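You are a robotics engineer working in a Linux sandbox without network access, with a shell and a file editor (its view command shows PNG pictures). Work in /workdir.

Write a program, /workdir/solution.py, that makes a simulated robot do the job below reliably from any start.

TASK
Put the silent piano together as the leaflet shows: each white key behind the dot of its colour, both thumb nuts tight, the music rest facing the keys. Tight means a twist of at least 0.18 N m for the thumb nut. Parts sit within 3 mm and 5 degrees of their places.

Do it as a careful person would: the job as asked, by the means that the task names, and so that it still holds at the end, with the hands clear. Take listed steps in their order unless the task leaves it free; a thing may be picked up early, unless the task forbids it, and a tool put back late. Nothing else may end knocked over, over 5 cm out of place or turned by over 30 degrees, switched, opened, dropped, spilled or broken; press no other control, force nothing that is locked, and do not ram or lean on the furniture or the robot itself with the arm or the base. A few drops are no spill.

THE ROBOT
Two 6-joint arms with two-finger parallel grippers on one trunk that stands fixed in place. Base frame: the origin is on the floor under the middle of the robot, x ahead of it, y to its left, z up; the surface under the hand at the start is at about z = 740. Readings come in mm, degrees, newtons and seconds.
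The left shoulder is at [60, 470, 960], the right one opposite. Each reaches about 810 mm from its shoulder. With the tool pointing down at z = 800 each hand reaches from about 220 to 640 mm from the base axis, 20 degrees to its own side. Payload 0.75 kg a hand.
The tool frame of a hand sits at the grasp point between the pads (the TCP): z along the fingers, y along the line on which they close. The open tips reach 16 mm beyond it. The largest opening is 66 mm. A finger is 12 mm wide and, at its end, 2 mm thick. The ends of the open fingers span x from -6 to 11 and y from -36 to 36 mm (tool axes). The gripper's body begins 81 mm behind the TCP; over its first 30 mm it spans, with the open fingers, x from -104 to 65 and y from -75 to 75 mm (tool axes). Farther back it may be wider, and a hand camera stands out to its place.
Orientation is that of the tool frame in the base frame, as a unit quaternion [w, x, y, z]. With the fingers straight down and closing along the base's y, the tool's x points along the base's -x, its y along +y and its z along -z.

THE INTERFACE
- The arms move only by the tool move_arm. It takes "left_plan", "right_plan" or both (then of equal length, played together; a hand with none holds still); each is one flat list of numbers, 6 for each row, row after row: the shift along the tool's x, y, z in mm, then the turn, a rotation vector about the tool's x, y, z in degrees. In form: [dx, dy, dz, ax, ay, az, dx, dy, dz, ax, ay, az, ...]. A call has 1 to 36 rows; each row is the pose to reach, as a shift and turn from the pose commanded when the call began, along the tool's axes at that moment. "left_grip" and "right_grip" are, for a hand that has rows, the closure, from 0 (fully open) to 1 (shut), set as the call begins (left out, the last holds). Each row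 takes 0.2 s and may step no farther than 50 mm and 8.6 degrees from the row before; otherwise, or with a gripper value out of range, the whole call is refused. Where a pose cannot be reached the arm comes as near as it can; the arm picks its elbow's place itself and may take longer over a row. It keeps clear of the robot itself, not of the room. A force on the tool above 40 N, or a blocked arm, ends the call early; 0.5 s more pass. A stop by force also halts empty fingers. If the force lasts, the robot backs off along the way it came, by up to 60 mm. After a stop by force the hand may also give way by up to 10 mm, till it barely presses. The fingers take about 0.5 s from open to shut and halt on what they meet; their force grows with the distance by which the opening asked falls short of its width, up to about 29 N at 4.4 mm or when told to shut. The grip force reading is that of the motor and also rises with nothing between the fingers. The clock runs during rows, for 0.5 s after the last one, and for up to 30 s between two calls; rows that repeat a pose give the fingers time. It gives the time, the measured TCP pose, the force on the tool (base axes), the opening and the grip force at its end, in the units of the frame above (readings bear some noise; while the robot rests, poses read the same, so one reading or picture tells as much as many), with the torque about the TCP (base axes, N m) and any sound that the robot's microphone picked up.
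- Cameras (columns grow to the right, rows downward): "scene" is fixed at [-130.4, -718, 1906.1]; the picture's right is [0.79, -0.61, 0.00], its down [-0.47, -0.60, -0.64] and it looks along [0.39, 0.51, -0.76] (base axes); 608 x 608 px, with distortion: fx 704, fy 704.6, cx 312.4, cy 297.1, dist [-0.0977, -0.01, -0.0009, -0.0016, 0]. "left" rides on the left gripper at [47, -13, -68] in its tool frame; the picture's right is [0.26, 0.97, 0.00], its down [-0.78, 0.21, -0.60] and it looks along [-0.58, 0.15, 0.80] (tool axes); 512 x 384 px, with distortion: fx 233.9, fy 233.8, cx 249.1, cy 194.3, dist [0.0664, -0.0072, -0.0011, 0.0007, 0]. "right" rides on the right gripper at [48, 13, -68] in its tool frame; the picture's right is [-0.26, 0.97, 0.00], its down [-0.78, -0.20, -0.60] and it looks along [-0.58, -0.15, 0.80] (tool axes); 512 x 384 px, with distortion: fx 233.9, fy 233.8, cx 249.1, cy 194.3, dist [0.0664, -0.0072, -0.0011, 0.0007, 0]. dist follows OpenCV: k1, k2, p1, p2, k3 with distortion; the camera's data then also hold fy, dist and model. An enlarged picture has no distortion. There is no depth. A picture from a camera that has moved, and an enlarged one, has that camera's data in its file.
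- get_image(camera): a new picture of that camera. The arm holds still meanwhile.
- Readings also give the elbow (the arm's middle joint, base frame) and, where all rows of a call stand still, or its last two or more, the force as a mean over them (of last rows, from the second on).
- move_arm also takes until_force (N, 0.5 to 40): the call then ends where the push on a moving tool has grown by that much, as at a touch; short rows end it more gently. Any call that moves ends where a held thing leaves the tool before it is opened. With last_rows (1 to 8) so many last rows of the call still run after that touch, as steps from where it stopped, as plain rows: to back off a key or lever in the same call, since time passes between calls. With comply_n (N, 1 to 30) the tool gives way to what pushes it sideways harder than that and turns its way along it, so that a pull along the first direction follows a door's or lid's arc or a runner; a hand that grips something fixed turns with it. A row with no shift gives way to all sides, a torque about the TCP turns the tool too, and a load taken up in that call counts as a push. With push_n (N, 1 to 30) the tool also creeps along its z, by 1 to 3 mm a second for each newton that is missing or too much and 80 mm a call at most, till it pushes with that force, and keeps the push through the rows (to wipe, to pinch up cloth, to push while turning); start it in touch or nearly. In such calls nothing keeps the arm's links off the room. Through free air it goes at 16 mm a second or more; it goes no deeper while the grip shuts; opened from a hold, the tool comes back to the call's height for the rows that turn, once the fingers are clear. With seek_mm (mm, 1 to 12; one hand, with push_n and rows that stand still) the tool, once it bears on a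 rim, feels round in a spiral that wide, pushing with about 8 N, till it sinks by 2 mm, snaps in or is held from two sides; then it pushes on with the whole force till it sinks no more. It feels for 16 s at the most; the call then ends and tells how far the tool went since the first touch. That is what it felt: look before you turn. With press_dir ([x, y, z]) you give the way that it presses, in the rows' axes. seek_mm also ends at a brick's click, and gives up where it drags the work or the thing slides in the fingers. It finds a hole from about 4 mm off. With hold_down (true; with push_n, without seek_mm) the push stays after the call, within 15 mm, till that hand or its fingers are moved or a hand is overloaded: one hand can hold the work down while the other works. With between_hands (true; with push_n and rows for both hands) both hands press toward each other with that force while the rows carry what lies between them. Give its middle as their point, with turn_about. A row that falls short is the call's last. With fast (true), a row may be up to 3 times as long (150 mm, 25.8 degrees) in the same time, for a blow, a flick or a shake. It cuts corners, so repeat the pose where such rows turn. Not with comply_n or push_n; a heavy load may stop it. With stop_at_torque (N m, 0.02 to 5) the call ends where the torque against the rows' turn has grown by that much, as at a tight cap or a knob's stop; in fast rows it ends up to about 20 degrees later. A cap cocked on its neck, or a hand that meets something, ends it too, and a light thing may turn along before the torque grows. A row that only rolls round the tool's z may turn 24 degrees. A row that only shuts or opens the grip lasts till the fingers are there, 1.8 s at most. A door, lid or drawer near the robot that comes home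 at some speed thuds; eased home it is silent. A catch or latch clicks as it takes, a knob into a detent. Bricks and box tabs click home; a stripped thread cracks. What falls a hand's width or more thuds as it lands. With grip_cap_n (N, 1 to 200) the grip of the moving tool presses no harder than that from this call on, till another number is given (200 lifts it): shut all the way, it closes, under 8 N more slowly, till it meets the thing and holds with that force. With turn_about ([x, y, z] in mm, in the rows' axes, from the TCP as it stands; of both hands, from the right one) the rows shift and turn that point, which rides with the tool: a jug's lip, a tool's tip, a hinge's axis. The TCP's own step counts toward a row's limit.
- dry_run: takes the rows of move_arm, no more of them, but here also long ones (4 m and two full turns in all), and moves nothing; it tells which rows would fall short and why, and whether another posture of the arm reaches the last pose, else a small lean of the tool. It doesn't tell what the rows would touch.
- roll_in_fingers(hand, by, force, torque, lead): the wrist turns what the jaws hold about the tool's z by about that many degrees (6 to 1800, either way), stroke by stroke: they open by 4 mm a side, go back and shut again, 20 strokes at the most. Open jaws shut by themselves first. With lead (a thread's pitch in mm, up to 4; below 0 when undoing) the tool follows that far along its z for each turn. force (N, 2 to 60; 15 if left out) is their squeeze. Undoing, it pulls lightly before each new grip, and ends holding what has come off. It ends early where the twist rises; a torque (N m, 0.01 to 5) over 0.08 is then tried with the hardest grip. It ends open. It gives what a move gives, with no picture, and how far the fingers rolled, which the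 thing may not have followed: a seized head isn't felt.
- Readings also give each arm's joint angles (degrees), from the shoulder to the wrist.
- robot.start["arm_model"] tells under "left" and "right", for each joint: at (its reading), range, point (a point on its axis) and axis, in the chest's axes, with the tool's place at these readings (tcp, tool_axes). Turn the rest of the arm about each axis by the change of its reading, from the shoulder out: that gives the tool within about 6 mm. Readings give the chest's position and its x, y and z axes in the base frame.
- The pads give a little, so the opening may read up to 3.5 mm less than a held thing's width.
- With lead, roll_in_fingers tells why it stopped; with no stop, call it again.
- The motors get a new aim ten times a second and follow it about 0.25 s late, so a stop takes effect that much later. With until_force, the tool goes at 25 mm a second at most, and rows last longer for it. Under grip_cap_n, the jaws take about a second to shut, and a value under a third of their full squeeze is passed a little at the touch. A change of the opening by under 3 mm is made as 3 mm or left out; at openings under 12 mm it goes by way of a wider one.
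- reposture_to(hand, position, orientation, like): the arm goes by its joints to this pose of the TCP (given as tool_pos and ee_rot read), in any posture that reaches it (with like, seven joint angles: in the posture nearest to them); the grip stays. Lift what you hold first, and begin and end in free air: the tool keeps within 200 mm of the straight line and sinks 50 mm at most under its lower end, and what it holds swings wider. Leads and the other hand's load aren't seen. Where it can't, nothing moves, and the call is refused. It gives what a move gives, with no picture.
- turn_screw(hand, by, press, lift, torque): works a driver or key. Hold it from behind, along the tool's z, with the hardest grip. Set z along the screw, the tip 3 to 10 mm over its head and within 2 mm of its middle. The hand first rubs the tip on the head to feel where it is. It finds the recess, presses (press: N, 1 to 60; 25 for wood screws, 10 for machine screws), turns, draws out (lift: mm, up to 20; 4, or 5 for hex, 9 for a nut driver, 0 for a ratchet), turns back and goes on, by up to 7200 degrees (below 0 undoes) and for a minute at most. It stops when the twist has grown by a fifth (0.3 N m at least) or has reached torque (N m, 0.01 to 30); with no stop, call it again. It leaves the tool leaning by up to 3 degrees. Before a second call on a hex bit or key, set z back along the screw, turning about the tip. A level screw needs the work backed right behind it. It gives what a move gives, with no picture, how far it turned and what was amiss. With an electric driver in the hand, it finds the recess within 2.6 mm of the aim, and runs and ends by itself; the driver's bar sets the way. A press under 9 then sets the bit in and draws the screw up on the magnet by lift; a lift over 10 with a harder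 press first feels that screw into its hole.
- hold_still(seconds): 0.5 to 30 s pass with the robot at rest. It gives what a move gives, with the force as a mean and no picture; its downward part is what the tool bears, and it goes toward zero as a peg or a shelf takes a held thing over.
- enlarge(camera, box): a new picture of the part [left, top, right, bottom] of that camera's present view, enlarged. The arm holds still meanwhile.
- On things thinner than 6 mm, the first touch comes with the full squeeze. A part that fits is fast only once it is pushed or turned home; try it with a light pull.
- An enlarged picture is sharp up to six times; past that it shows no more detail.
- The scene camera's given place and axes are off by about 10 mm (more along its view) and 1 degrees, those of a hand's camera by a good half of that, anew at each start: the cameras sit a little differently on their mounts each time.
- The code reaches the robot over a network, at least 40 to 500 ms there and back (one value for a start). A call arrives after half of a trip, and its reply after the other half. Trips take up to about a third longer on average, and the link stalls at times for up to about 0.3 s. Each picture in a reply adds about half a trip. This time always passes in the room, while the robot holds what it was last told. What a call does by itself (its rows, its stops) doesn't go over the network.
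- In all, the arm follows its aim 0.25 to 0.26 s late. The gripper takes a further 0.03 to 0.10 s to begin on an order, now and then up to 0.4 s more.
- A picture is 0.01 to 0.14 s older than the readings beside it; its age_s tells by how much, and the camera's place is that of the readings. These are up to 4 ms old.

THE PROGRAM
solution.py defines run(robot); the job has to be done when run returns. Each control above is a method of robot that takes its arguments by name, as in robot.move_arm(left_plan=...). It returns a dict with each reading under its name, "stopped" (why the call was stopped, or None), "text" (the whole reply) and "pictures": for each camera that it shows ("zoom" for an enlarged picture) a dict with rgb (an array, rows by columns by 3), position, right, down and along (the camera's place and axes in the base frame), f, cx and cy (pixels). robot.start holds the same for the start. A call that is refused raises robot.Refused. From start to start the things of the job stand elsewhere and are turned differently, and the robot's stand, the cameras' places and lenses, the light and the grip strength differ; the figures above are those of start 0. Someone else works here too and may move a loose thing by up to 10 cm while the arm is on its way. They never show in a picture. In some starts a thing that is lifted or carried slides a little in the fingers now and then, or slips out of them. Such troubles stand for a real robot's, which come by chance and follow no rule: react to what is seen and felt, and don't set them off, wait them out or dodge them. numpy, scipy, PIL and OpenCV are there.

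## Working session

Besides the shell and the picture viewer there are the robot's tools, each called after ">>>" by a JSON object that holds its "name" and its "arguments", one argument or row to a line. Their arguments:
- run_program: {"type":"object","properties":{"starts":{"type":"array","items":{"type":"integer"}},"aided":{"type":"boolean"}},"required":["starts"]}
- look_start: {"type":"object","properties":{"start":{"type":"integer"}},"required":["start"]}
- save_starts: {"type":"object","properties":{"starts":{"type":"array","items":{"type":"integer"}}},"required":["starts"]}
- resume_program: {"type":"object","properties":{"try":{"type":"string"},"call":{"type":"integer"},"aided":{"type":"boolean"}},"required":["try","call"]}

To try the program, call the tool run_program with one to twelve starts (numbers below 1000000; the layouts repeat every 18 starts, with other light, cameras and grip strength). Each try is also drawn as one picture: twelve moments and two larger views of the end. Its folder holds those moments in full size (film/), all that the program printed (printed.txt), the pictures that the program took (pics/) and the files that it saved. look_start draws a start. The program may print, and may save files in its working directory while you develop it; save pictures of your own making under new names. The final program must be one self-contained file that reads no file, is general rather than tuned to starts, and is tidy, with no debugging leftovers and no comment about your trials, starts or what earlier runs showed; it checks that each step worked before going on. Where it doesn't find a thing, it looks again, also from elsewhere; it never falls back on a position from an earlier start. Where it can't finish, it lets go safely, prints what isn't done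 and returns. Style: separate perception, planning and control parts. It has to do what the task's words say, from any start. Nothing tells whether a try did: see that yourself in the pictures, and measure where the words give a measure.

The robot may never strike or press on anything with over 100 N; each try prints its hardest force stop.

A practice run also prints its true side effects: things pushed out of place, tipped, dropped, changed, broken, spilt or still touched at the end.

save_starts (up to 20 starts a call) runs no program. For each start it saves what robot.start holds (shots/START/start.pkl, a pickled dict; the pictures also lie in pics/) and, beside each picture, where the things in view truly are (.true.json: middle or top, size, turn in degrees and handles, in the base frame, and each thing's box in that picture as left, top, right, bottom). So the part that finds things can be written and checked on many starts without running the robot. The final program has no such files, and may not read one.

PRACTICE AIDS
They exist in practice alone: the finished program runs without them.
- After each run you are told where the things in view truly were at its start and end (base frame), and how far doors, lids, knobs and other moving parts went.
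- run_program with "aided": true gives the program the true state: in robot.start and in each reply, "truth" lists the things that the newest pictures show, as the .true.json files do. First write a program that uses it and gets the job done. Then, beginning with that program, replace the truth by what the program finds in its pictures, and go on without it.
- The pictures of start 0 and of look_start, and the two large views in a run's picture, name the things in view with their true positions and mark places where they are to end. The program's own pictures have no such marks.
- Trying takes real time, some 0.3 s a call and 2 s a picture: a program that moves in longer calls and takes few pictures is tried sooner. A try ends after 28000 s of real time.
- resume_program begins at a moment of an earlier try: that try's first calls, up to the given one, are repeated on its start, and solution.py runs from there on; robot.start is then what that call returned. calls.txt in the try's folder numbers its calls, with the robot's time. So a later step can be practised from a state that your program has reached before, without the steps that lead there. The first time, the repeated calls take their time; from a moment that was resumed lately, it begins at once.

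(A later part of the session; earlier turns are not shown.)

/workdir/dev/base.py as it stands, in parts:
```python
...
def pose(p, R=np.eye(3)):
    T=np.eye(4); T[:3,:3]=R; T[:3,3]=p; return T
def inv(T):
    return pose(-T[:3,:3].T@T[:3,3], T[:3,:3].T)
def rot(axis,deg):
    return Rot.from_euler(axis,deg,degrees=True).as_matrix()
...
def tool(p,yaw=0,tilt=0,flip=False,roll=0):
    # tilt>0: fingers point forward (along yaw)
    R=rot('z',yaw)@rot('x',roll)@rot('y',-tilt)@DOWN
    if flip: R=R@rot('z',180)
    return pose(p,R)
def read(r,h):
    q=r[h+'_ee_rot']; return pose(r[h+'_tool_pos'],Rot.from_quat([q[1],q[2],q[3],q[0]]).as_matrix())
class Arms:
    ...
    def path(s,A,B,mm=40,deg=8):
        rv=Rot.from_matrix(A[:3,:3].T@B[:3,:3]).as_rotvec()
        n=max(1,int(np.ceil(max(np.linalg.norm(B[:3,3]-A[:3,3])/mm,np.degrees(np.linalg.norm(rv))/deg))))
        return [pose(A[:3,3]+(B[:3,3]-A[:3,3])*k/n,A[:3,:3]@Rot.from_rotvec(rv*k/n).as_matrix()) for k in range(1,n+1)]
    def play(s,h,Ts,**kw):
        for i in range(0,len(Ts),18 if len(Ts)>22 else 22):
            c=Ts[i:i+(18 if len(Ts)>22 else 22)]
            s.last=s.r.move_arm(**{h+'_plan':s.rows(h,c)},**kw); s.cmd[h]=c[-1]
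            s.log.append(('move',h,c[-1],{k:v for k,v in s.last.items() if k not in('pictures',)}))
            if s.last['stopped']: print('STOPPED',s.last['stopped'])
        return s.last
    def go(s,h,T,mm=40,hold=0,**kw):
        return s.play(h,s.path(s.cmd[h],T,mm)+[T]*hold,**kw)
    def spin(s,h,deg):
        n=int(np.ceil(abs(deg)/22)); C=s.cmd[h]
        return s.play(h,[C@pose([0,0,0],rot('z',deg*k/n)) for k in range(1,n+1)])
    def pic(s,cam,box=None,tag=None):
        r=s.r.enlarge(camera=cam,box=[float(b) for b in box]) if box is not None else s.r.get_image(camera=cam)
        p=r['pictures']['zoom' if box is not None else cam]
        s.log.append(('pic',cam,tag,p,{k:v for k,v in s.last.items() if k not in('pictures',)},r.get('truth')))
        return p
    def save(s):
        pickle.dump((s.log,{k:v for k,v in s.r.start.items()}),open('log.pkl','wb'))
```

>>> {"name": "run_program", "arguments": {
  "starts": [3]
}}

```text
start 3: the program ran to its end; ended at 32 s after 51 calls; force stops 0; side effects: none; picture: runs/004_start3/film.png
truly, at the start (base frame, mm): key bed middle [365.0, -41.0, 772.0], turned -86.0 degrees; red dot key middle [433.0, 327.0, 747.0], turned -88.0 degrees; black key middle [379.0, -326.0, 753.0], turned -89.0 degrees; orange dot key middle [408.0, 136.0, 747.0], turned -90.0 degrees; black key middle [445.0, -373.0, 753.0], turned -89.0 degrees; yellow dot key middle [430.0, 236.0, 747.0], turned -91.0 degrees; green dot key middle [435.0, -276.0, 747.0], turned -88.0 degrees; black key middle [422.0, -405.0, 753.0], turned -88.0 degrees; teal dot key middle [541.0, 385.0, 747.0], turned -97.0 degrees; black key middle [455.0, -446.0, 753.0], turned -91.0 degrees; blue dot key middle [427.0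, -222.0, 747.0], turned -91.0 degrees; black key middle [567.0, -491.0, 753.0], turned -94.0 degrees; purple dot key middle [417.0, 281.0, 747.0], turned -90.0 degrees; pink dot key middle [426.0, 179.0, 747.0], turned -90.0 degrees; key rail middle [241.0, 233.0, 752.0], turned -94.0 degrees; music rest middle [258.0, -447.0, 782.0], turned -75.0 degrees
truly, at the end (base frame, mm): key bed middle [365.0, -41.0, 772.0], turned -86.0 degrees; red dot key middle [433.0, 327.0, 747.0], turned -88.0 degrees; black key middle [379.0, -326.0, 753.0], turned -89.0 degrees; orange dot key middle [408.0, 136.0, 747.0], turned -90.0 degrees; black key middle [445.0, -373.0, 753.0], turned -89.0 degrees; yellow dot key middle [430.0, 236.0, 747.0], turned -91.0 degrees; green dot key middle [435.0, -276.0, 747.0], turned -88.0 degrees; black key middle [422.0, -405.0, 753.0], turned -88.0 degrees; teal dot key middle [541.0, 385.0, 747.0], turned -97.0 degrees; black key middle [455.0, -446.0, 753.0], turned -91.0 degrees; blue dot key middle [427.0, -222.0, 747.0], turned -91.0 degrees; black key middle [567.0, -491.0, 753.0], turned -94.0 degrees; purple dot key middle [417.0, 281.0, 747.0], turned -90.0 degrees; pink dot key middle [426.0, 179.0, 747.0], turned -90.0 degrees; key rail middle [241.0, 233.0, 752.0], turned -94.0 degrees; music rest middle [258.0, -447.0, 782.0], turned -75.0 degrees
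clock: 5.6
left_tool_pos: [300.1, 418.1, 998.1]
left_ee_rot: [-0.001, 0.0, 1.0, -0.004]
left_contact_force: [6.0, -1.0, 1.7]
left_moment: [0.09, 0.1, -0.01]
left_grip_width: 65.9
left_gripper_force: 0.1
left_joint angles: [11.8, -20.2, 0.0, 122.5, 0.5, 77.7, 11.5]
left_elbow: [14.0, 479.8, 1261.8]
right_tool_pos: [331.0, -199.3, 996.8]
right_ee_rot: [0.003, 0.996, -0.09, -0.002]
right_contact_force: [5.9, 6.7, -0.1]
right_moment: [-0.08, 0.01, 0.0]
right_grip_width: 65.9
right_gripper_force: 0.0
right_joint angles: [45.0, 5.8, 0.0, 95.0, -0.1, 79.6, -124.7]
right_elbow: [122.9, -406.9, 1252.0]
right joints allow a turn about the tool's z of: [300.0, -50.0]
chest position: [-0.0, -0.1, 960.1]
chest axes: [[1.0, 0.0, 0.0], [0.0, 1.0, 0.0], [0.0, 0.0, 1.0]]
None [367.9, -43.1, 932.6] [63.0, 24.7, 0.0, 85.2, -29.4, 55.2, -113.1]
38.810484409332275
None [400.4, -120.7, 854.4] [50.6, 20.1, 0.0, 112.3, -39.6, 19.0, -125.0]
55.24480104446411
None [323.0, -129.9, 859.0] [53.6, 10.3, 0.0, 130.1, -82.9, 2.9, -94.6]
73.28731060028076
None [421.0, -32.5, 852.1] [60.8, 39.3, 0.0, 78.5, -40.8, 50.9, -96.0]
92.41568732261658
None [300.3, -20.7, 840.7] [72.8, 34.5, 0.0, 87.9, -36.5, 54.5, -86.9]
109.14876937866211
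None [330.4, -428.7, 900.6] [14.6, -24.1, 0.0, 154.5, -28.6, 17.1, -140.0]
132.61664533615112
None [427.5, -381.3, 880.9] [19.1, -0.1, 0.0, 136.0, -45.5, 14.8, -119.3]
146.82685899734497
None [429.2, -252.2, 882.8] [40.5, 9.8, 0.0, 121.9, -49.4, 29.1, -99.7]
164.80845761299133
```

```bash
cd /workdir; d=$(ls -d runs/* | tail -1); ls $d; cat $d/printed.txt
```

```text
calls.txt
film
film.png
log.pkl
pics
printed.txt
solution.py
clock: 5.6
left_tool_pos: [300.1, 418.1, 998.1]
left_ee_rot: [-0.001, 0.0, 1.0, -0.004]
left_contact_force: [6.0, -1.0, 1.7]
left_moment: [0.09, 0.1, -0.01]
left_grip_width: 65.9
left_gripper_force: 0.1
left_joint angles: [11.8, -20.2, 0.0, 122.5, 0.5, 77.7, 11.5]
left_elbow: [14.0, 479.8, 1261.8]
right_tool_pos: [331.0, -199.3, 996.8]
right_ee_rot: [0.003, 0.996, -0.09, -0.002]
right_contact_force: [5.9, 6.7, -0.1]
right_moment: [-0.08, 0.01, 0.0]
right_grip_width: 65.9
right_gripper_force: 0.0
right_joint angles: [45.0, 5.8, 0.0, 95.0, -0.1, 79.6, -124.7]
right_elbow: [122.9, -406.9, 1252.0]
right joints allow a turn about the tool's z of: [300.0, -50.0]
chest position: [-0.0, -0.1, 960.1]
chest axes: [[1.0, 0.0, 0.0], [0.0, 1.0, 0.0], [0.0, 0.0, 1.0]]
None [367.9, -43.1, 932.6] [63.0, 24.7, 0.0, 85.2, -29.4, 55.2, -113.1]
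38.810484409332275
None [400.4, -120.7, 854.4] [50.6, 20.1, 0.0, 112.3, -39.6, 19.0, -125.0]
55.24480104446411
None [323.0, -129.9, 859.0] [53.6, 10.3, 0.0, 130.1, -82.9, 2.9, -94.6]
73.28731060028076
None [421.0, -32.5, 852.1] [60.8, 39.3, 0.0, 78.5, -40.8, 50.9, -96.0]
92.41568732261658
None [300.3, -20.7, 840.7] [72.8, 34.5, 0.0, 87.9, -36.5, 54.5, -86.9]
109.14876937866211
None [330.4, -428.7, 900.6] [14.6, -24.1, 0.0, 154.5, -28.6, 17.1, -140.0]
132.61664533615112
None [427.5, -381.3, 880.9] [19.1, -0.1, 0.0, 136.0, -45.5, 14.8, -119.3]
146.82685899734497
None [429.2, -252.2, 882.8] [40.5, 9.8, 0.0, 121.9, -49.4, 29.1, -99.7]
164.80845761299133
```

```bash
cd /workdir; cat > dev/mont.py <<'EOF'
import sys,cv2,numpy as np,glob
def montage(ims,cols,out,scale=1,labels=None):
    H=max(i.shape[0] for i in ims); W=max(i.shape[1] for i in ims)
    rows=(len(ims)+cols-1)//cols
    M=np.zeros((rows*H,cols*W,3),np.uint8)
    for k,i in enumerate(ims):
        i=i.copy()
        if labels: cv2.putText(i,str(labels[k]),(4,18),0,0.6,(0,255,255),2)
        M[k//cols*H:k//cols*H+i.shape[0],k%cols*W:k%cols*W+i.shape[1]]=i
    if scale!=1: M=cv2.resize(M,None,fx=scale,fy=scale,interpolation=cv2.INTER_AREA if scale<1 else cv2.INTER_CUBIC)
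    cv2.imwrite(out,M)
if __name__=='__main__':
    d=sys.argv[1]; cols=int(sys.argv[2]); sc=float(sys.argv[3]); ids=sys.argv[4:]
    fs=[sorted(glob.glob(f'{d}/pics/{int(i):03d}_*.png'))[0] for i in ids]
    montage([cv2.imread(f) for f in fs],cols,'/workdir/tmp/a.png',sc,ids)
EOF
ls runs/004_start3/pics | grep png | tr '\n' ' '; python3 dev/mont.py runs/004_start3 3 1 5 11 17 23 29 35 41 47
```

```text
000_left.png 000_right.png 000_scene.png 006_zoom.png 007_zoom.png 008_zoom.png 009_zoom.png 010_zoom.png 013_zoom.png 014_zoom.png 015_zoom.png 016_zoom.png 017_zoom.png 019_zoom.png 020_zoom.png 021_zoom.png 022_zoom.png 023_zoom.png 026_zoom.png 027_zoom.png 028_zoom.png 029_zoom.png 030_zoom.png 032_zoom.png 033_zoom.png 034_zoom.png 035_zoom.png 036_zoom.png 039_zoom.png 040_zoom.png 041_zoom.png 042_zoom.png 043_zoom.png 045_zoom.png 046_zoom.png 047_zoom.png 048_zoom.png 049_zoom.png 052_zoom.png 053_zoom.png 054_zoom.png 055_zoom.png 056_zoom.png Traceback (most recent call last):
  File "/workdir/dev/mont.py", line 14, in <module>
    fs=[sorted(glob.glob(f'{d}/pics/{int(i):03d}_*.png'))[0] for i in ids]
        ~~~~~~~~~~~~~~~~~~~~~~~~~~~~~~~~~~~~~~~~~~~~~~~~~^^^
IndexError: list index out of range
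```

View /workdir/tmp/a.png

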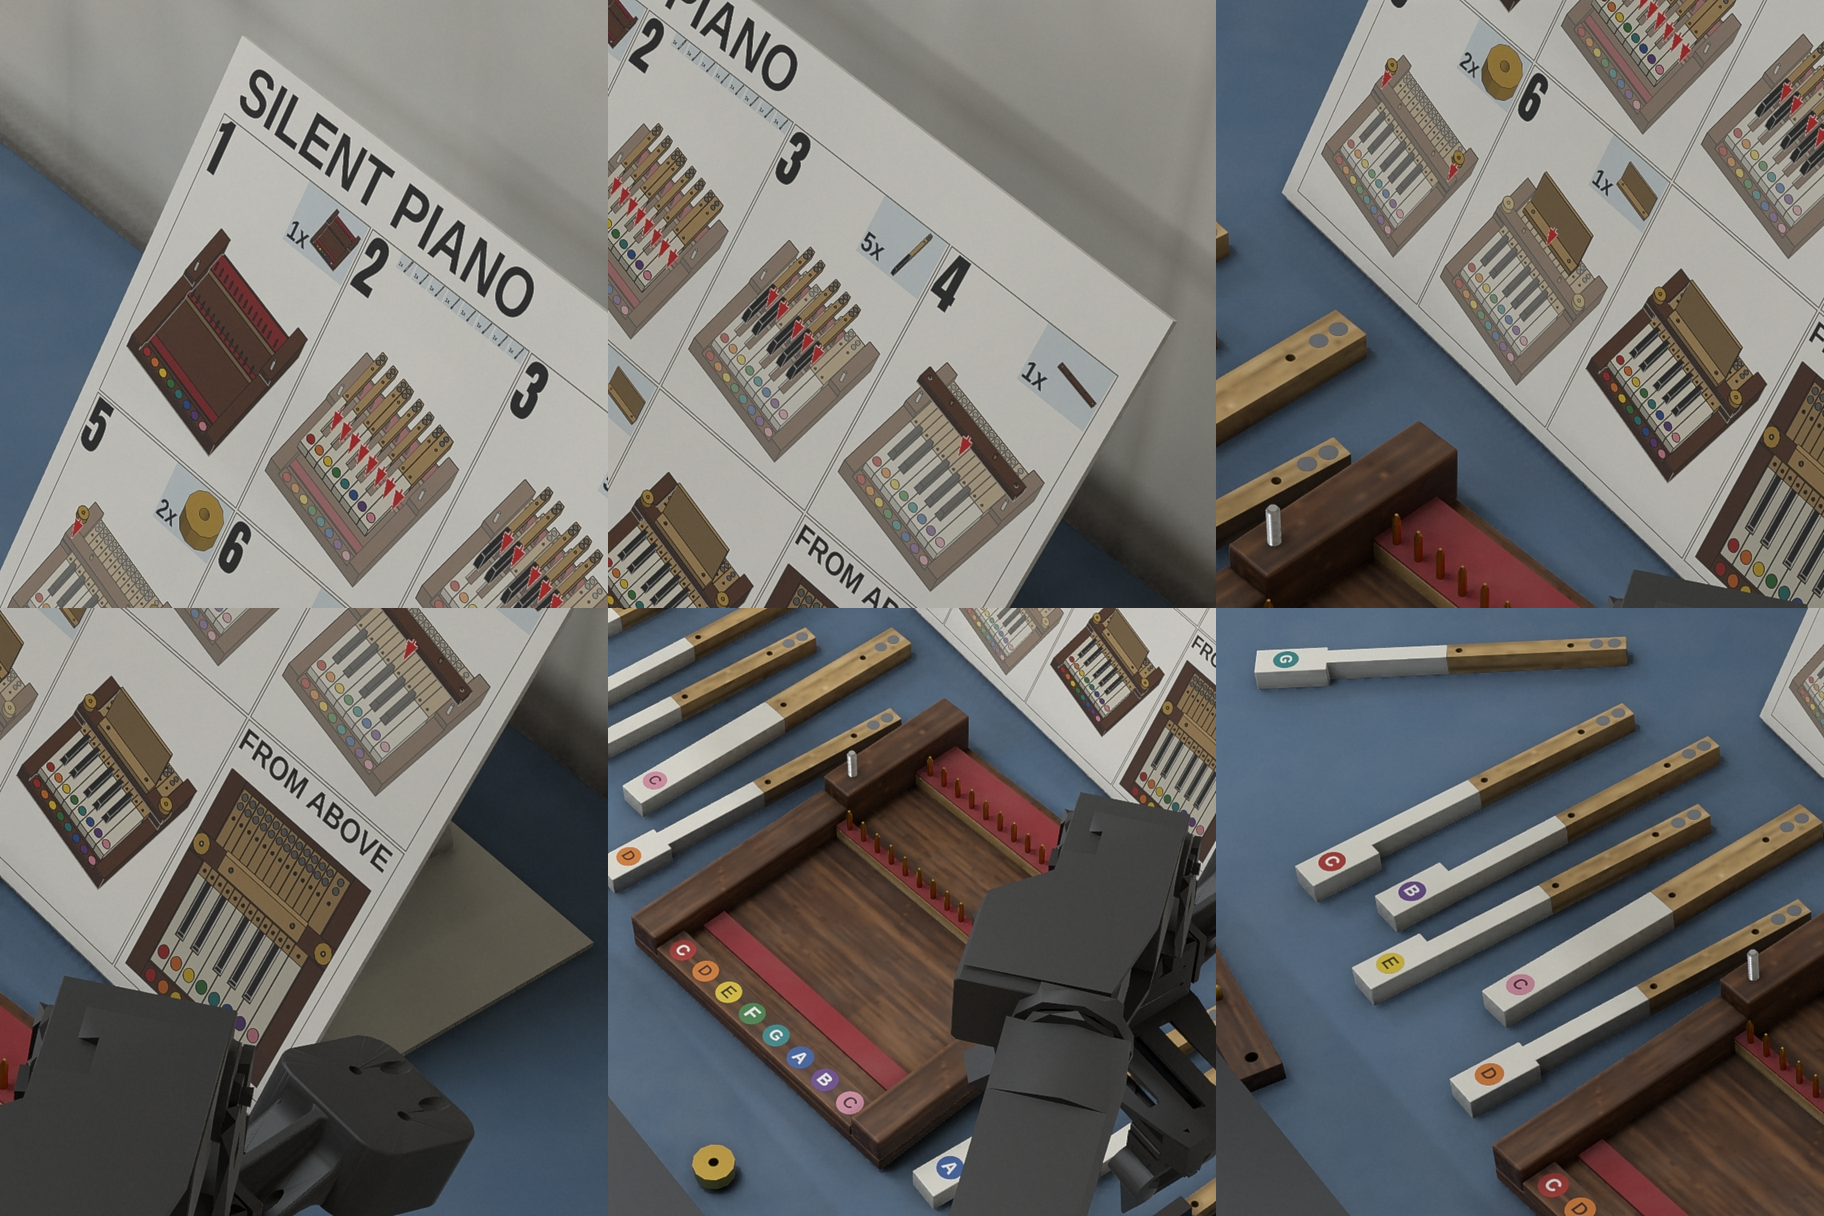

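```bash
cd /workdir; python3 dev/mont.py runs/004_start3 3 1 6 13 19 26 32 39 45 52
```

```text
(no output)
```

View /workdir/tmp/a.png

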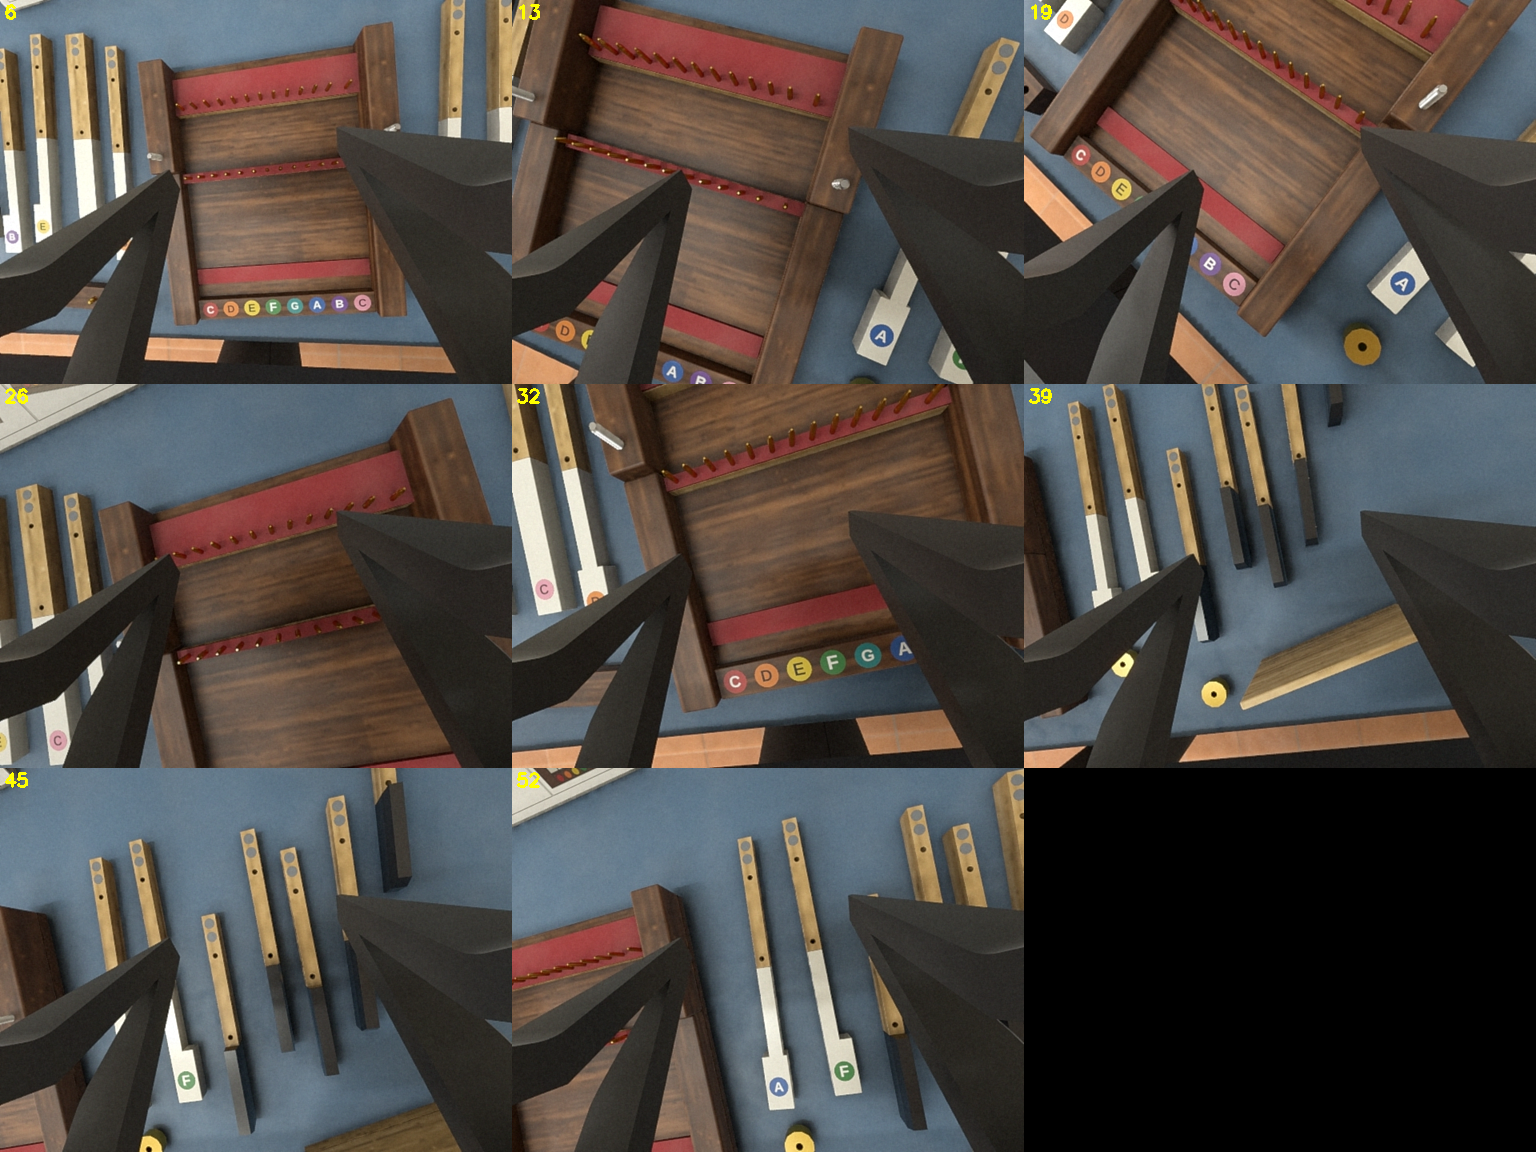

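```bash
cd /workdir; python3 dev/mont.py runs/004_start3 3 1.2 14 15 21 33 34 35 53 54 56
```

```text
(no output)
```

View /workdir/tmp/a.png

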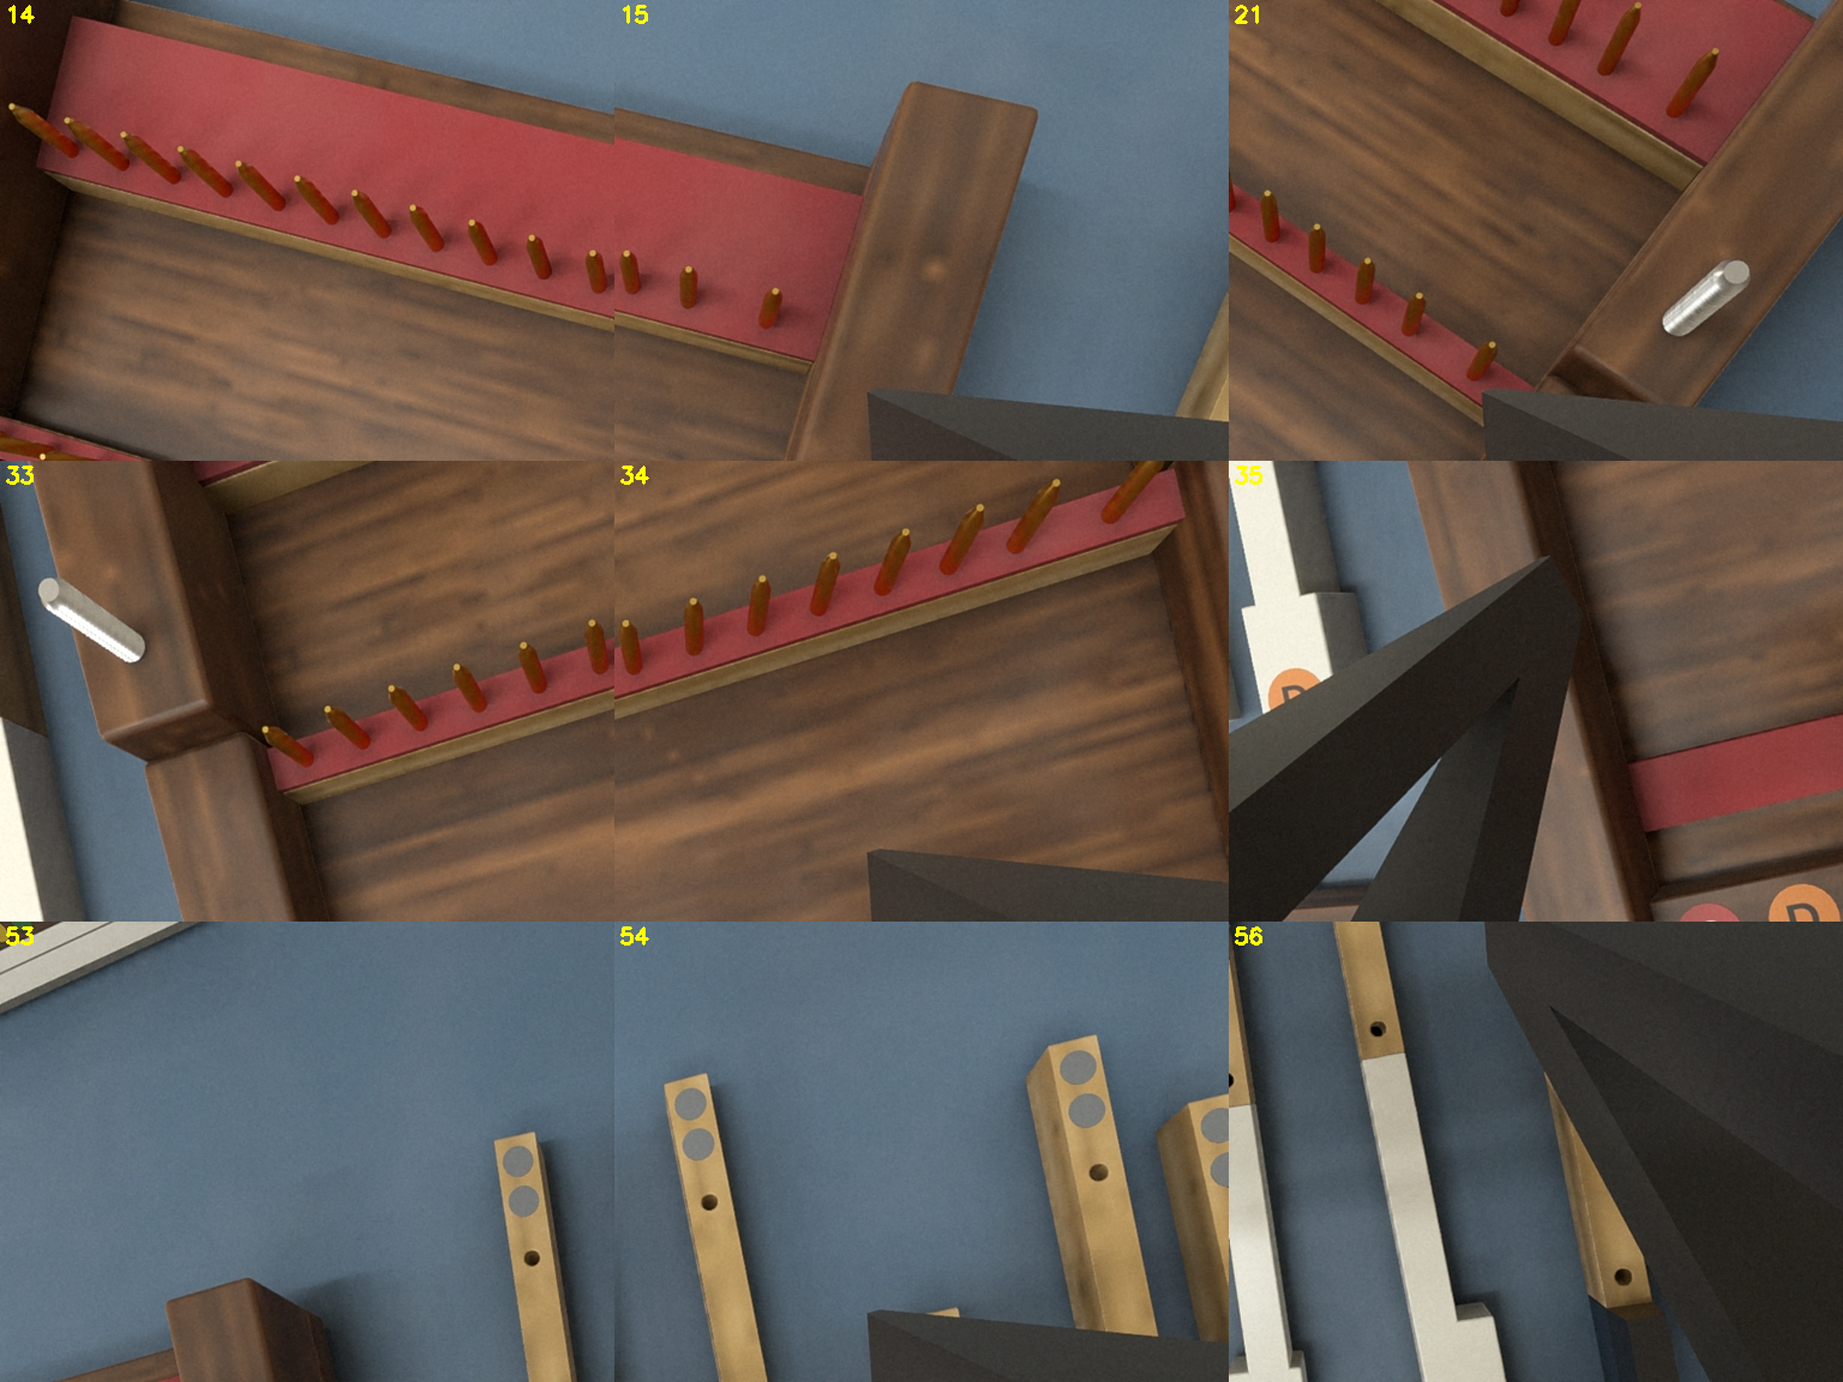

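```bash
cd /workdir; cat > dev/vis0.py <<'EOF'
import numpy as np,cv2,pickle,sys
sys.path.insert(0,'/workdir/dev')
from base import *
def camT(p): return pose(p['position'],np.array([p['right'],p['down'],p['along']]).T)
def orth(T):
    T=T.copy(); u,_,v=np.linalg.svd(T[:3,:3]); T[:3,:3]=u@v; return T
def proj(p,Pc):
    Pc=np.atleast_2d(Pc); return np.c_[p['f']*Pc[:,0]/Pc[:,2]+p['cx'],p['f']*Pc[:,1]/Pc[:,2]+p['cy']]
def ray(p,uv):
    uv=np.atleast_2d(uv); return np.c_[(uv[:,0]-p['cx'])/p['f'],(uv[:,1]-p['cy'])/p['f'],np.ones(len(uv))]
def ap(T,P): return np.asarray(P)@T[:3,:3].T+T[:3,3]
def exp(v): return pose(v[:3],Rot.from_rotvec(v[3:]).as_matrix())
def log(T): return np.r_[T[:3,3],Rot.from_matrix(T[:3,:3]).as_rotvec()]
def tips(p,sig):
    im=p['rgb'].astype(np.float32); g=im[...,1]+0.3*im[...,0]-0.3*im[...,2]
    d=cv2.GaussianBlur(g,(0,0),sig)-cv2.GaussianBlur(g,(0,0),sig*1.8)
    m=(d==cv2.dilate(d,np.ones((9,9))))&(d>12)&(im[...,0]>im[...,2]+40)
    out=[]
    for y,x in zip(*np.nonzero(m)):
        if 4<x<im.shape[1]-5 and 4<y<im.shape[0]-5:
            H=np.array([[d[y,x+1]+d[y,x-1]-2*d[y,x],(d[y+1,x+1]+d[y-1,x-1]-d[y+1,x-1]-d[y-1,x+1])/4],[0,d[y+1,x]+d[y-1,x]-2*d[y,x]]]);H[1,0]=H[0,1]
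            e=np.linalg.eigvalsh(H)
            if e[1]>0.35*e[0]: continue
            o=-np.linalg.solve(H,[(d[y,x+1]-d[y,x-1])/2,(d[y+1,x]-d[y-1,x])/2])
            out.append([x+o[0],y+o[1]])
    return np.array(out).reshape(-1,2)
EOF
cat > tmp/t1.py <<'EOF'
import sys; sys.path.insert(0,'/workdir/dev')
from vis0 import *
from mont import montage
log_,start=pickle.load(open('runs/004_start3/log.pkl','rb'))
pics=[l for l in log_ if l[0]=='pic']
B=pose([365,-41,740],rot('z',-86))
for l in pics[:5]: print({k:v for k,v in l[3].items() if k in('f','cx','cy','position')})
np.set_printoptions(precision=1,suppress=True,linewidth=200)
ims=[]
for v in range(5):
    p0=pics[v*5][3]; T=inv(B)@orth(camT(p0)); print(v,T[:3,3],T[:3,2])
    for l in pics[v*5+1:v*5+5]:
        p=l[3]; t=tips(p,1.5)
        if len(t)==0: continue
        r=ray(p,t)@T[:3,:3].T; P=T[:3,3]+r*((38-T[2,3])/r[:,2])[:,None]
        P=P[np.lexsort((P[:,0],P[:,1]//40))]
        print('  ',[tuple(np.round(q[:2]).astype(int).tolist()) for q in P])
EOF
python3 tmp/t1.py
```

```text
{'position': array([ 376.6,  -54.2, 1015.5]), 'f': 242.9, 'cx': 253.5, 'cy': 193.6}
{'position': array([ 376.6,  -54.2, 1015.5]), 'f': 620.5, 'cx': 483.0, 'cy': 495.0}
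{'position': array([ 376.6,  -54.2, 1015.5]), 'f': 622.3, 'cx': -0.7, 'cy': 496.2}
{'position': array([ 376.6,  -54.1, 1015.6]), 'f': 603.2, 'cx': 477.2, 'cy': 139.3}
{'position': array([ 376.6,  -54.1, 1015.6]), 'f': 602.9, 'cx': 6.7, 'cy': 139.4}
0 [ 14.   10.7 275.5] [-0.1 -0.1 -1. ]
   [(-83, 79), (-70, 79), (-56, 79), (-42, 78), (-28, 78), (-14, 78), (-1, 77), (-179, 151), (-147, 143), (-143, 132), (-137, 143), (-169, 160)]
   [(-1, 77), (12, 77), (25, 77), (38, 76), (51, 76), (64, 76), (81, 75)]
   [(-204, -107), (-98, 15), (-86, 6), (-72, 6), (-58, 6), (-44, 6), (-30, 6), (-16, 5)]
   [(-16, 5), (-2, 5), (11, 5), (24, 5), (37, 5), (51, 4), (64, 4)]
1 [ 92.9  34.4 197.8] [-0.1 -0.1 -1. ]
   [(-84, 100), (-69, 99), (-54, 98), (-39, 98), (-25, 97), (-10, 96), (4, 95), (18, 95), (31, 94), (45, 93), (59, 92)]
   [(59, 92), (72, 92), (91, 91), (178, 83)]
   [(-31, -73), (-60, 22), (-45, 22), (-30, 21), (-15, 20), (-1, 20), (18, 17), (41, 18), (55, 17), (69, 17)]
   [(88, 16)]
2 [ 99.  -44.9 201.9] [-0.1 -0.1 -1. ]
   [(-40, 29), (-25, 28), (-11, 27), (3, 27), (18, 26)]
   [(31, 25), (45, 24), (59, 23), (73, 22), (92, 21), (96, 95)]
   [(-32, -155), (-50, -120), (-50, -116), (-27, -117)]
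3 [  8.2  54.  195.4] [-0.2  0.  -1. ]
   [(-10, 85), (-125, 149)]
   [(3, 84), (17, 84), (29, 83), (42, 83), (55, 82), (68, 82), (86, 81)]
   [(-26, 12), (-146, 73), (-136, 76), (-64, 76), (-79, 87), (-65, 86), (-51, 86), (-37, 85), (-23, 85), (-10, 84)]
   [(-26, 12), (-12, 11), (2, 11), (15, 11), (28, 10), (42, 10), (43, 73), (4, 84)]
4 [-12.5 -57.8 183.8] [-0.1 -0.1 -1. ]
   [(-76, 9), (-62, 8), (-49, 8), (-35, 7), (-22, 7), (-9, 6)]
   [(-9, 6), (4, 6), (17, 5), (29, 5), (42, 4), (54, 4), (67, 4)]
   [(-52, -129), (-153, -54), (-150, -53), (-146, -53)]
   [(-31, -133)]
```

```bash
cd /workdir; cat > tmp/t2.py <<'EOF'
import sys; sys.path.insert(0,'/workdir/dev')
from vis0 import *
from scipy.optimize import least_squares
np.set_printoptions(precision=2,suppress=True,linewidth=200)
log_,start=pickle.load(open('runs/004_start3/log.pkl','rb'))
pics=[l for l in log_ if l[0]=='pic']
B=pose([365,-41,740],rot('z',-86))
PX=np.r_[-94+164.5/12*(np.arange(12)+.5),82.25]
def model(m):
    return np.r_[np.c_[m[6:19],np.full(13,10.),np.full(13,38.)],np.c_[m[6:19],np.full(13,m[0]),np.full(13,m[1])],np.c_[(np.arange(8)-3.5)*23.5,np.full(8,m[2]),np.full(8,m[3])]]
m=np.r_[80,38,-129,22,0,0,PX]
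# hand seeds in wide pictures: (index,u,v)
seeds={0:[(26,211,310),(33,363,302),(0,185,179),(13,177,105),(25,351,84)],
1:[(27,565-512,330),(31,672-512,371),(12,785-512,206),(25,819-512,95),(13,582-512,37),(0,556-512,138)],
2:[(26,1081-1024,155),(33,1234-1024,284),(12,1364-1024,113),(25,1437-1024,18),(28,1121-1024,188)],
3:[(0,179,662-384),(13,175,554-384),(25,404,490-384),(4,257,645-384),(18,271,528-384)],
4:[(26,735-512,682-384),(30,867-512,655-384),(0,664-512,473-384),(12,938-512,391-384),(6,792-512,431-384)]}
Ts=[];
for v in range(5):
    p0=pics[v*5][3]; T0=inv(orth(camT(p0)))@B; s=np.array(seeds[v],float); M=model(m)[s[:,0].astype(int)]
    r=least_squares(lambda x:np.r_[(proj(p0,ap(exp(x)@T0,M))-s[:,1:]).ravel(),x[:3]/10,x[3:]/0.05],np.zeros(6)); print(v,r.x,r.fun[:-6])
    Ts.append(exp(r.x)@T0)
def dotc(p,T,P):
    # edge points of a disc, found along radial rays
    im=cv2.GaussianBlur(p['rgb'].astype(np.float32),(0,0),0.7); a=np.arange(32)*np.pi/16; rr=np.arange(6.5,11.5,.1)
    Q=P+np.stack([np.outer(np.cos(a),rr),np.outer(np.sin(a),rr),0*np.outer(a,rr)],-1)
    uv=proj(p,ap(T,Q.reshape(-1,3))).astype(np.float32).reshape(32,-1,2)
    if uv.min()<2 or uv[...,0].max()>509 or uv[...,1].max()>381: return None
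    S=cv2.remap(im,uv[...,0],uv[...,1],cv2.INTER_CUBIC); g=np.linalg.norm(S[:,4:]-S[:,:-4],axis=2); k=g.argmax(1); R=rr[k+2]
    A=np.c_[np.cos(a),np.sin(a),np.ones(32)]; x=np.linalg.lstsq(A,R,rcond=None)[0]
    if np.std(A@x-R)>0.25: return None
    return proj(p,ap(T,P+[x[0],x[1],0]))[0],x[2]
for it in range(4):
    obs=[]
    for v in range(5):
        for l in pics[v*5:v*5+5]:
            p=l[3]; M=model(m); uv=proj(p,ap(Ts[v],M))
            if p['f']>300:
                t=tips(p,1.5)
                for i in range(26):
                    if len(t):
                        d=np.linalg.norm(t-uv[i],axis=1)
                        if d.min()<[7,4,2,1.5][it]: obs.append((v,p,i,t[d.argmin()],1))
            for i in range(26,34):
                c=dotc(p,Ts[v],M[i])
                if c: obs.append((v,p,i,c[0],1)); rad=c[1]
    def f(x):
        M=model(x[30:]); TT=[exp(x[6*v:6*v+6])@Ts[v] for v in range(5)]
        return np.r_[np.concatenate([proj(p,ap(TT[v],M[i]))[0]-uv for v,p,i,uv,w in obs]),x[34:36],(x[36:]-PX)*0.05]
    r=least_squares(f,np.r_[np.zeros(30),m],loss='soft_l1',f_scale=0.5,x_scale='jac')
    Ts=[exp(r.x[6*v:6*v+6])@Ts[v] for v in range(5)]; m=r.x[30:]
    print(len(obs),sum(o[2]>=26 for o in obs),np.std(r.fun),m[:4],m[6:],rad)
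for v in range(5):
    p0=pics[v*5][3]; T0=inv(orth(camT(p0)))@B; e=log(T0@inv(Ts[v])); print(e[:3],np.degrees(e[3:]))
pickle.dump((Ts,m),open('tmp/ba.pkl','wb'))
EOF
python3 tmp/t2.py
```

```text
0 [ 10.01 -15.28  -4.47  -0.09  -0.03   0.02] [-3.61 -2.1   2.7  -2.33 -1.23  0.07 -0.73  3.18  2.37  1.02]
1 [  8.47 -13.49 -11.93  -0.05  -0.     0.04] [-2.08 -3.91  0.5   0.39  2.48  0.12  0.66 -0.44 -1.81  3.46 -0.45  0.14]
2 [  5.42  -2.89 -15.19  -0.02   0.01   0.05] [ 0.33 -2.36  2.2   2.61 -1.16  1.47 -1.05 -1.16  0.07 -0.98]
3 [ 12.39 -52.32   8.31  -0.28   0.01   0.07] [ 1.6  -4.48 -6.28  3.37  6.19  3.53  6.82 -6.   -9.96  4.96]
4 [ 15.13 -17.45  -2.21  -0.12  -0.05   0.03] [-4.48 -0.29  3.43 -5.67 -2.08  0.91  2.73  0.3  -0.11  4.4 ]
31 5 0.05119274378548921 [  83.34   49.69 -147.07  111.78] [-87.99 -73.94 -59.93 -45.86 -31.79 -17.73  -4.23   9.26  22.71  36.19  49.68  63.17  81.72] 7.999999999999995
40 1 0.03596565078360668 [  83.06   51.37 -147.09  111.81] [-87.99 -73.93 -59.9  -45.84 -31.8  -17.75  -4.27   9.24  22.72  36.19  49.68  63.17  81.72] 6.749999999999999
40 1 0.03596565071379065 [  82.96   51.91 -147.09  111.83] [-87.99 -73.93 -59.9  -45.84 -31.8  -17.75  -4.27   9.24  22.72  36.19  49.68  63.17  81.72] 6.721874999999998
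40 1 0.035965650755219035 [  82.94   52.03 -147.1   111.84] [-87.99 -73.93 -59.9  -45.84 -31.8  -17.75  -4.27   9.24  22.72  36.19  49.68  63.17  81.72] 6.721875000000001
[-7.28 15.89  0.59] [ 4.81  1.34 -1.24]
[-20.58  37.7    7.28] [11.67  5.16 -3.73]
[ -7.92 -71.41 -64.27] [-23.29  -6.5    1.91]
[-8.65 53.32  6.45] [16.04 -0.7  -4.02]
[-14.59  38.02 -44.77] [1.39 4.3  0.69]
```

```bash
cd /workdir; python3 - <<'EOF'
s=open('tmp/t2.py').read()
s=s.replace("PX=np.r_[-94+164.5/12*(np.arange(12)+.5),82.25]","PX=np.r_[-94+14.1*(np.arange(5)+.5),-23.5+94/7*(np.arange(7)+.5),82.25]")
s=s.replace("def dotc","""
seeds[0]+=[(27,231,309),(28,252,308),(29,273,307),(30,295,306),(31,317,305),(32,339,303)]
seeds[2]+=[(27,77,172),(32,186,264)]
seeds[4]+=[(27,255,291),(28,287,285),(29,321,278)]
obs=[(v,pics[v*5][3],s[0],np.array(s[1:],float),1) for v in range(5) for s in seeds[v]]
def f(x):
    M=model(x[30:]); TT=[exp(x[6*v:6*v+6])@Ts[v] for v in range(5)]
    pri=np.concatenate([log(inv(orth(camT(pics[v*5][3])))@B@inv(TT[v]))/[30,30,30,.06,.06,.06] for v in range(5)])
    return np.r_[np.concatenate([proj(p,ap(TT[v],M[i]))[0]-uv for v,p,i,uv,w in obs]),x[34:36],(x[36:]-PX)*5,pri]
r=least_squares(f,np.r_[np.zeros(30),m],loss='soft_l1',f_scale=1,x_scale='jac')
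Ts=[exp(r.x[6*v:6*v+6])@Ts[v] for v in range(5)]; m=r.x[30:]; print(m[:4],r.fun[:2*len(obs)])
def dotc""")
s=s.replace("(x[36:]-PX)*0.05]","(x[36:]-PX)*0.05,x[31]-38]")
open('tmp/t2.py','w').write(s)
EOF
python3 tmp/t2.py | tail -18
```

```text
0 [  9.94 -15.01  -4.59  -0.09  -0.03   0.02] [-3.64 -2.07  2.66 -2.32 -1.16  0.11 -0.71  3.16  2.34  0.96]
1 [  8.51 -13.37 -11.97  -0.05  -0.     0.04] [-2.12 -3.88  0.51  0.36  2.47  0.14  0.64 -0.46 -1.8   3.4  -0.4   0.2 ]
2 [  5.42  -2.89 -15.19  -0.02   0.01   0.05] [ 0.33 -2.36  2.2   2.61 -1.16  1.47 -1.05 -1.16  0.07 -0.98]
3 [  7.21 -50.39   8.58  -0.27   0.04   0.07] [ 0.89 -4.96 -6.27  4.15  5.97  3.19  6.92 -6.1  -9.17  5.08]
4 [ 13.48 -17.35  -2.05  -0.12  -0.04   0.03] [-4.86 -0.29  2.99 -5.43 -2.16  1.69  2.1  -0.25  1.34  4.02]
[  84.81   29.74 -138.74   29.85] [ -0.38   0.23  -1.28   0.29   0.29   0.56   0.67  -0.1   -0.31  -1.63   0.21   0.15   0.13   0.05   0.37  -0.07  -0.06  -0.2   -0.15  -0.35   0.11   0.48   0.04   0.26   0.42  -0.04  -0.13   0.7
  -1.03  -0.4    2.75  -0.99  -0.44   0.31  -0.05  -0.61   0.06   0.46  -0.16  -0.02  -0.21  -0.12   0.45   0.8   -0.1   -0.65   0.12   0.12  -0.07  -1.38  -7.51   1.06   1.54   0.34   5.76  -2.36
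 -11.49   2.04  -0.19   0.71  -0.22  -0.8    0.31  -0.14   0.01  -1.15   0.62   2.95  -0.38   0.84   0.19  -0.2   -0.43  -0.41]
68 10 0.05462727571649546 [  84.25   38.   -138.72   19.38] [-87.22 -73.18 -59.21 -45.18 -31.15 -17.11  -3.66   9.85  23.31  36.79  50.27  63.76  82.28] 8.79999999999999
90 14 0.06863989876768126 [  84.01   38.   -138.44   18.82] [-86.68 -72.69 -58.7  -44.7  -30.72 -16.74  -3.32  10.13  23.55  37.    50.44  63.88  82.34] 8.540624999999991
89 12 0.07203085670474231 [  83.95   38.   -138.38   18.79] [-86.57 -72.6  -58.62 -44.64 -30.67 -16.69  -3.28  10.16  23.57  37.01  50.44  63.87  82.32] 8.553124999999993
89 12 0.06662602762968797 [  84.01   38.   -138.45   18.73] [-86.66 -72.67 -58.68 -44.68 -30.7  -16.71  -3.29  10.16  23.58  37.02  50.47  63.91  82.37] 8.54687499999999
[-7.09 11.04  0.6 ] [ 3.7   1.51 -1.08]
[-13.03   8.78   4.85] [ 1.21  2.34 -2.59]
[-14.75   6.28   7.64] [ 0.19  1.8  -3.13]
[-16.13  36.91 -27.96] [ 6.67 -1.66 -2.86]
[-5.2  13.   -0.02] [ 4.08  0.03 -2.22]
```

```bash
cd /workdir; cat > dev/e2.py <<'EOF'
FULL=[0,0,512,384]
def aim(a,h,P,half,tag):
    # zoom on a world point using the reported camera pose
    p=[l for l in a.log if l[0]=='pic' and l[1]==h][-1][3]
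    d=np.array(P)-p['position']; z=d@p['along']
    u=249+238*(d@p['right'])/z; v=194+238*(d@p['down'])/z; w=max(43,238*half/z)
    u=np.clip(u,w,512-w); v=np.clip(v,.75*w,384-.75*w)
    return a.pic(h,[u-w,v-.75*w,u+w,v+.75*w],tag)
def run(robot):
    a=Arms(robot); t0=time.time()
    a.go('left',tool([330,300,1000])); a.spin('left',170)
    a.go('right',tool([330,-200,1000])); a.spin('right',-170)
    # fingers at several openings
    a.go('right',tool([480,-620,930],0,25,True),hold=2)
    for g in (0,.3,.6,.8,1):
        a.play('right',[a.cmd['right']]*4,right_grip=g); a.pic('right',FULL,('fing',g)); a.pic('right',[150,90,370,255],('fingz',g))
    a.play('right',[a.cmd['right']]*2,right_grip=0)
    # rest, nuts, black keys
    for i,(p,yaw,tilt,pts) in enumerate([([260,-440,930],0,20,[[258,-447,780]]),([340,-440,880],0,5,[[258,-447,770],[330,-326,760]]),([260,-330,880],-70,40,[[258,-447,770],[330,-326,760]]),([250,-250,850],0,25,[[250,-230,750],[270,-290,750]]),([370,-240,830],-80,45,[[350,-326,755],[430,-326,755]])]):
        a.go('right',tool([p[0],p[1],930],yaw,tilt,True)); a.go('right',tool(p,yaw,tilt,True),hold=3); a.pic('right',FULL,('r',i))
        for P in pts: aim(a,'right',P,75 if i<3 else 50,('r',i))
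        a.go('right',tool([p[0],p[1],930],yaw,tilt,True))
    a.go('right',tool([350,-330,1000],0,10,True))
    for i,(p,yaw,tilt,pts) in enumerate([([240,240,900],0,25,[[241,290,755],[241,170,755]]),([420,250,900],0,30,[[350,250,755],[500,250,755]]),([300,140,840],60,35,[[241,170,755],[350,230,755]]),([330,330,840],0,5,[[241,300,755],[330,300,755]])]):
        a.go('left',tool([p[0],p[1],900],yaw,tilt,True)); a.go('left',tool(p,yaw,tilt,True),hold=3); a.pic('left',FULL,('l',i))
        for P in pts: aim(a,'left',P,75,('l',i))
        a.go('left',tool([p[0],p[1],900],yaw,tilt,True))
    # gripper seen from the side
    a.go('left',tool([330,230,1020],-90,75,True),hold=2); a.go('right',tool([350,-60,930],0,0,True),hold=2)
    a.pic('left',FULL,'grip'); aim(a,'left',[350,-60,1010],170,'grip')
    a.go('right',tool([350,-60,930],-60,0,True),hold=2); aim(a,'left',[350,-60,1010],170,'grip')
    a.go('left',tool([330,400,1020],0,0,True))
    # hysteresis and small steps
    C=np.array([385,-75,850.]); T=lambda d,yaw=4,tilt=25,roll=0:tool(C+d,yaw,tilt,True,roll)
    a.go('right',T([0,0,60]))
    seq=[[0,0,0],[0,0,-20],[0,0,0],[0,20,0],[0,0,0],[0,-20,0],[0,0,0],[20,0,0],[0,0,0],[-20,0,0],[0,0,0],[1,0,0],[2,0,0],[2,1,0],[2,2,0],[2,2,-5],[2,2,-10]]
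    for d in seq:
        a.go('right',T(d),hold=3); a.pic('right',[110,0,410,225],('h',tuple(d)))
    for yaw,tilt,roll in [(10,25,0),(4,25,0),(-2,25,0),(4,25,0),(4,31,0),(4,25,0),(4,19,0),(4,25,0),(4,25,6),(4,25,0),(4,25,-6),(4,25,0)]:
        a.go('right',T([0,0,0],yaw,tilt,roll),hold=3); a.pic('right',[110,0,410,225],('h',(yaw,tilt,roll)))
    print(time.time()-t0)
    a.save()
EOF
cat dev/base.py dev/e2.py > solution.py
```

```text
(no output)
```

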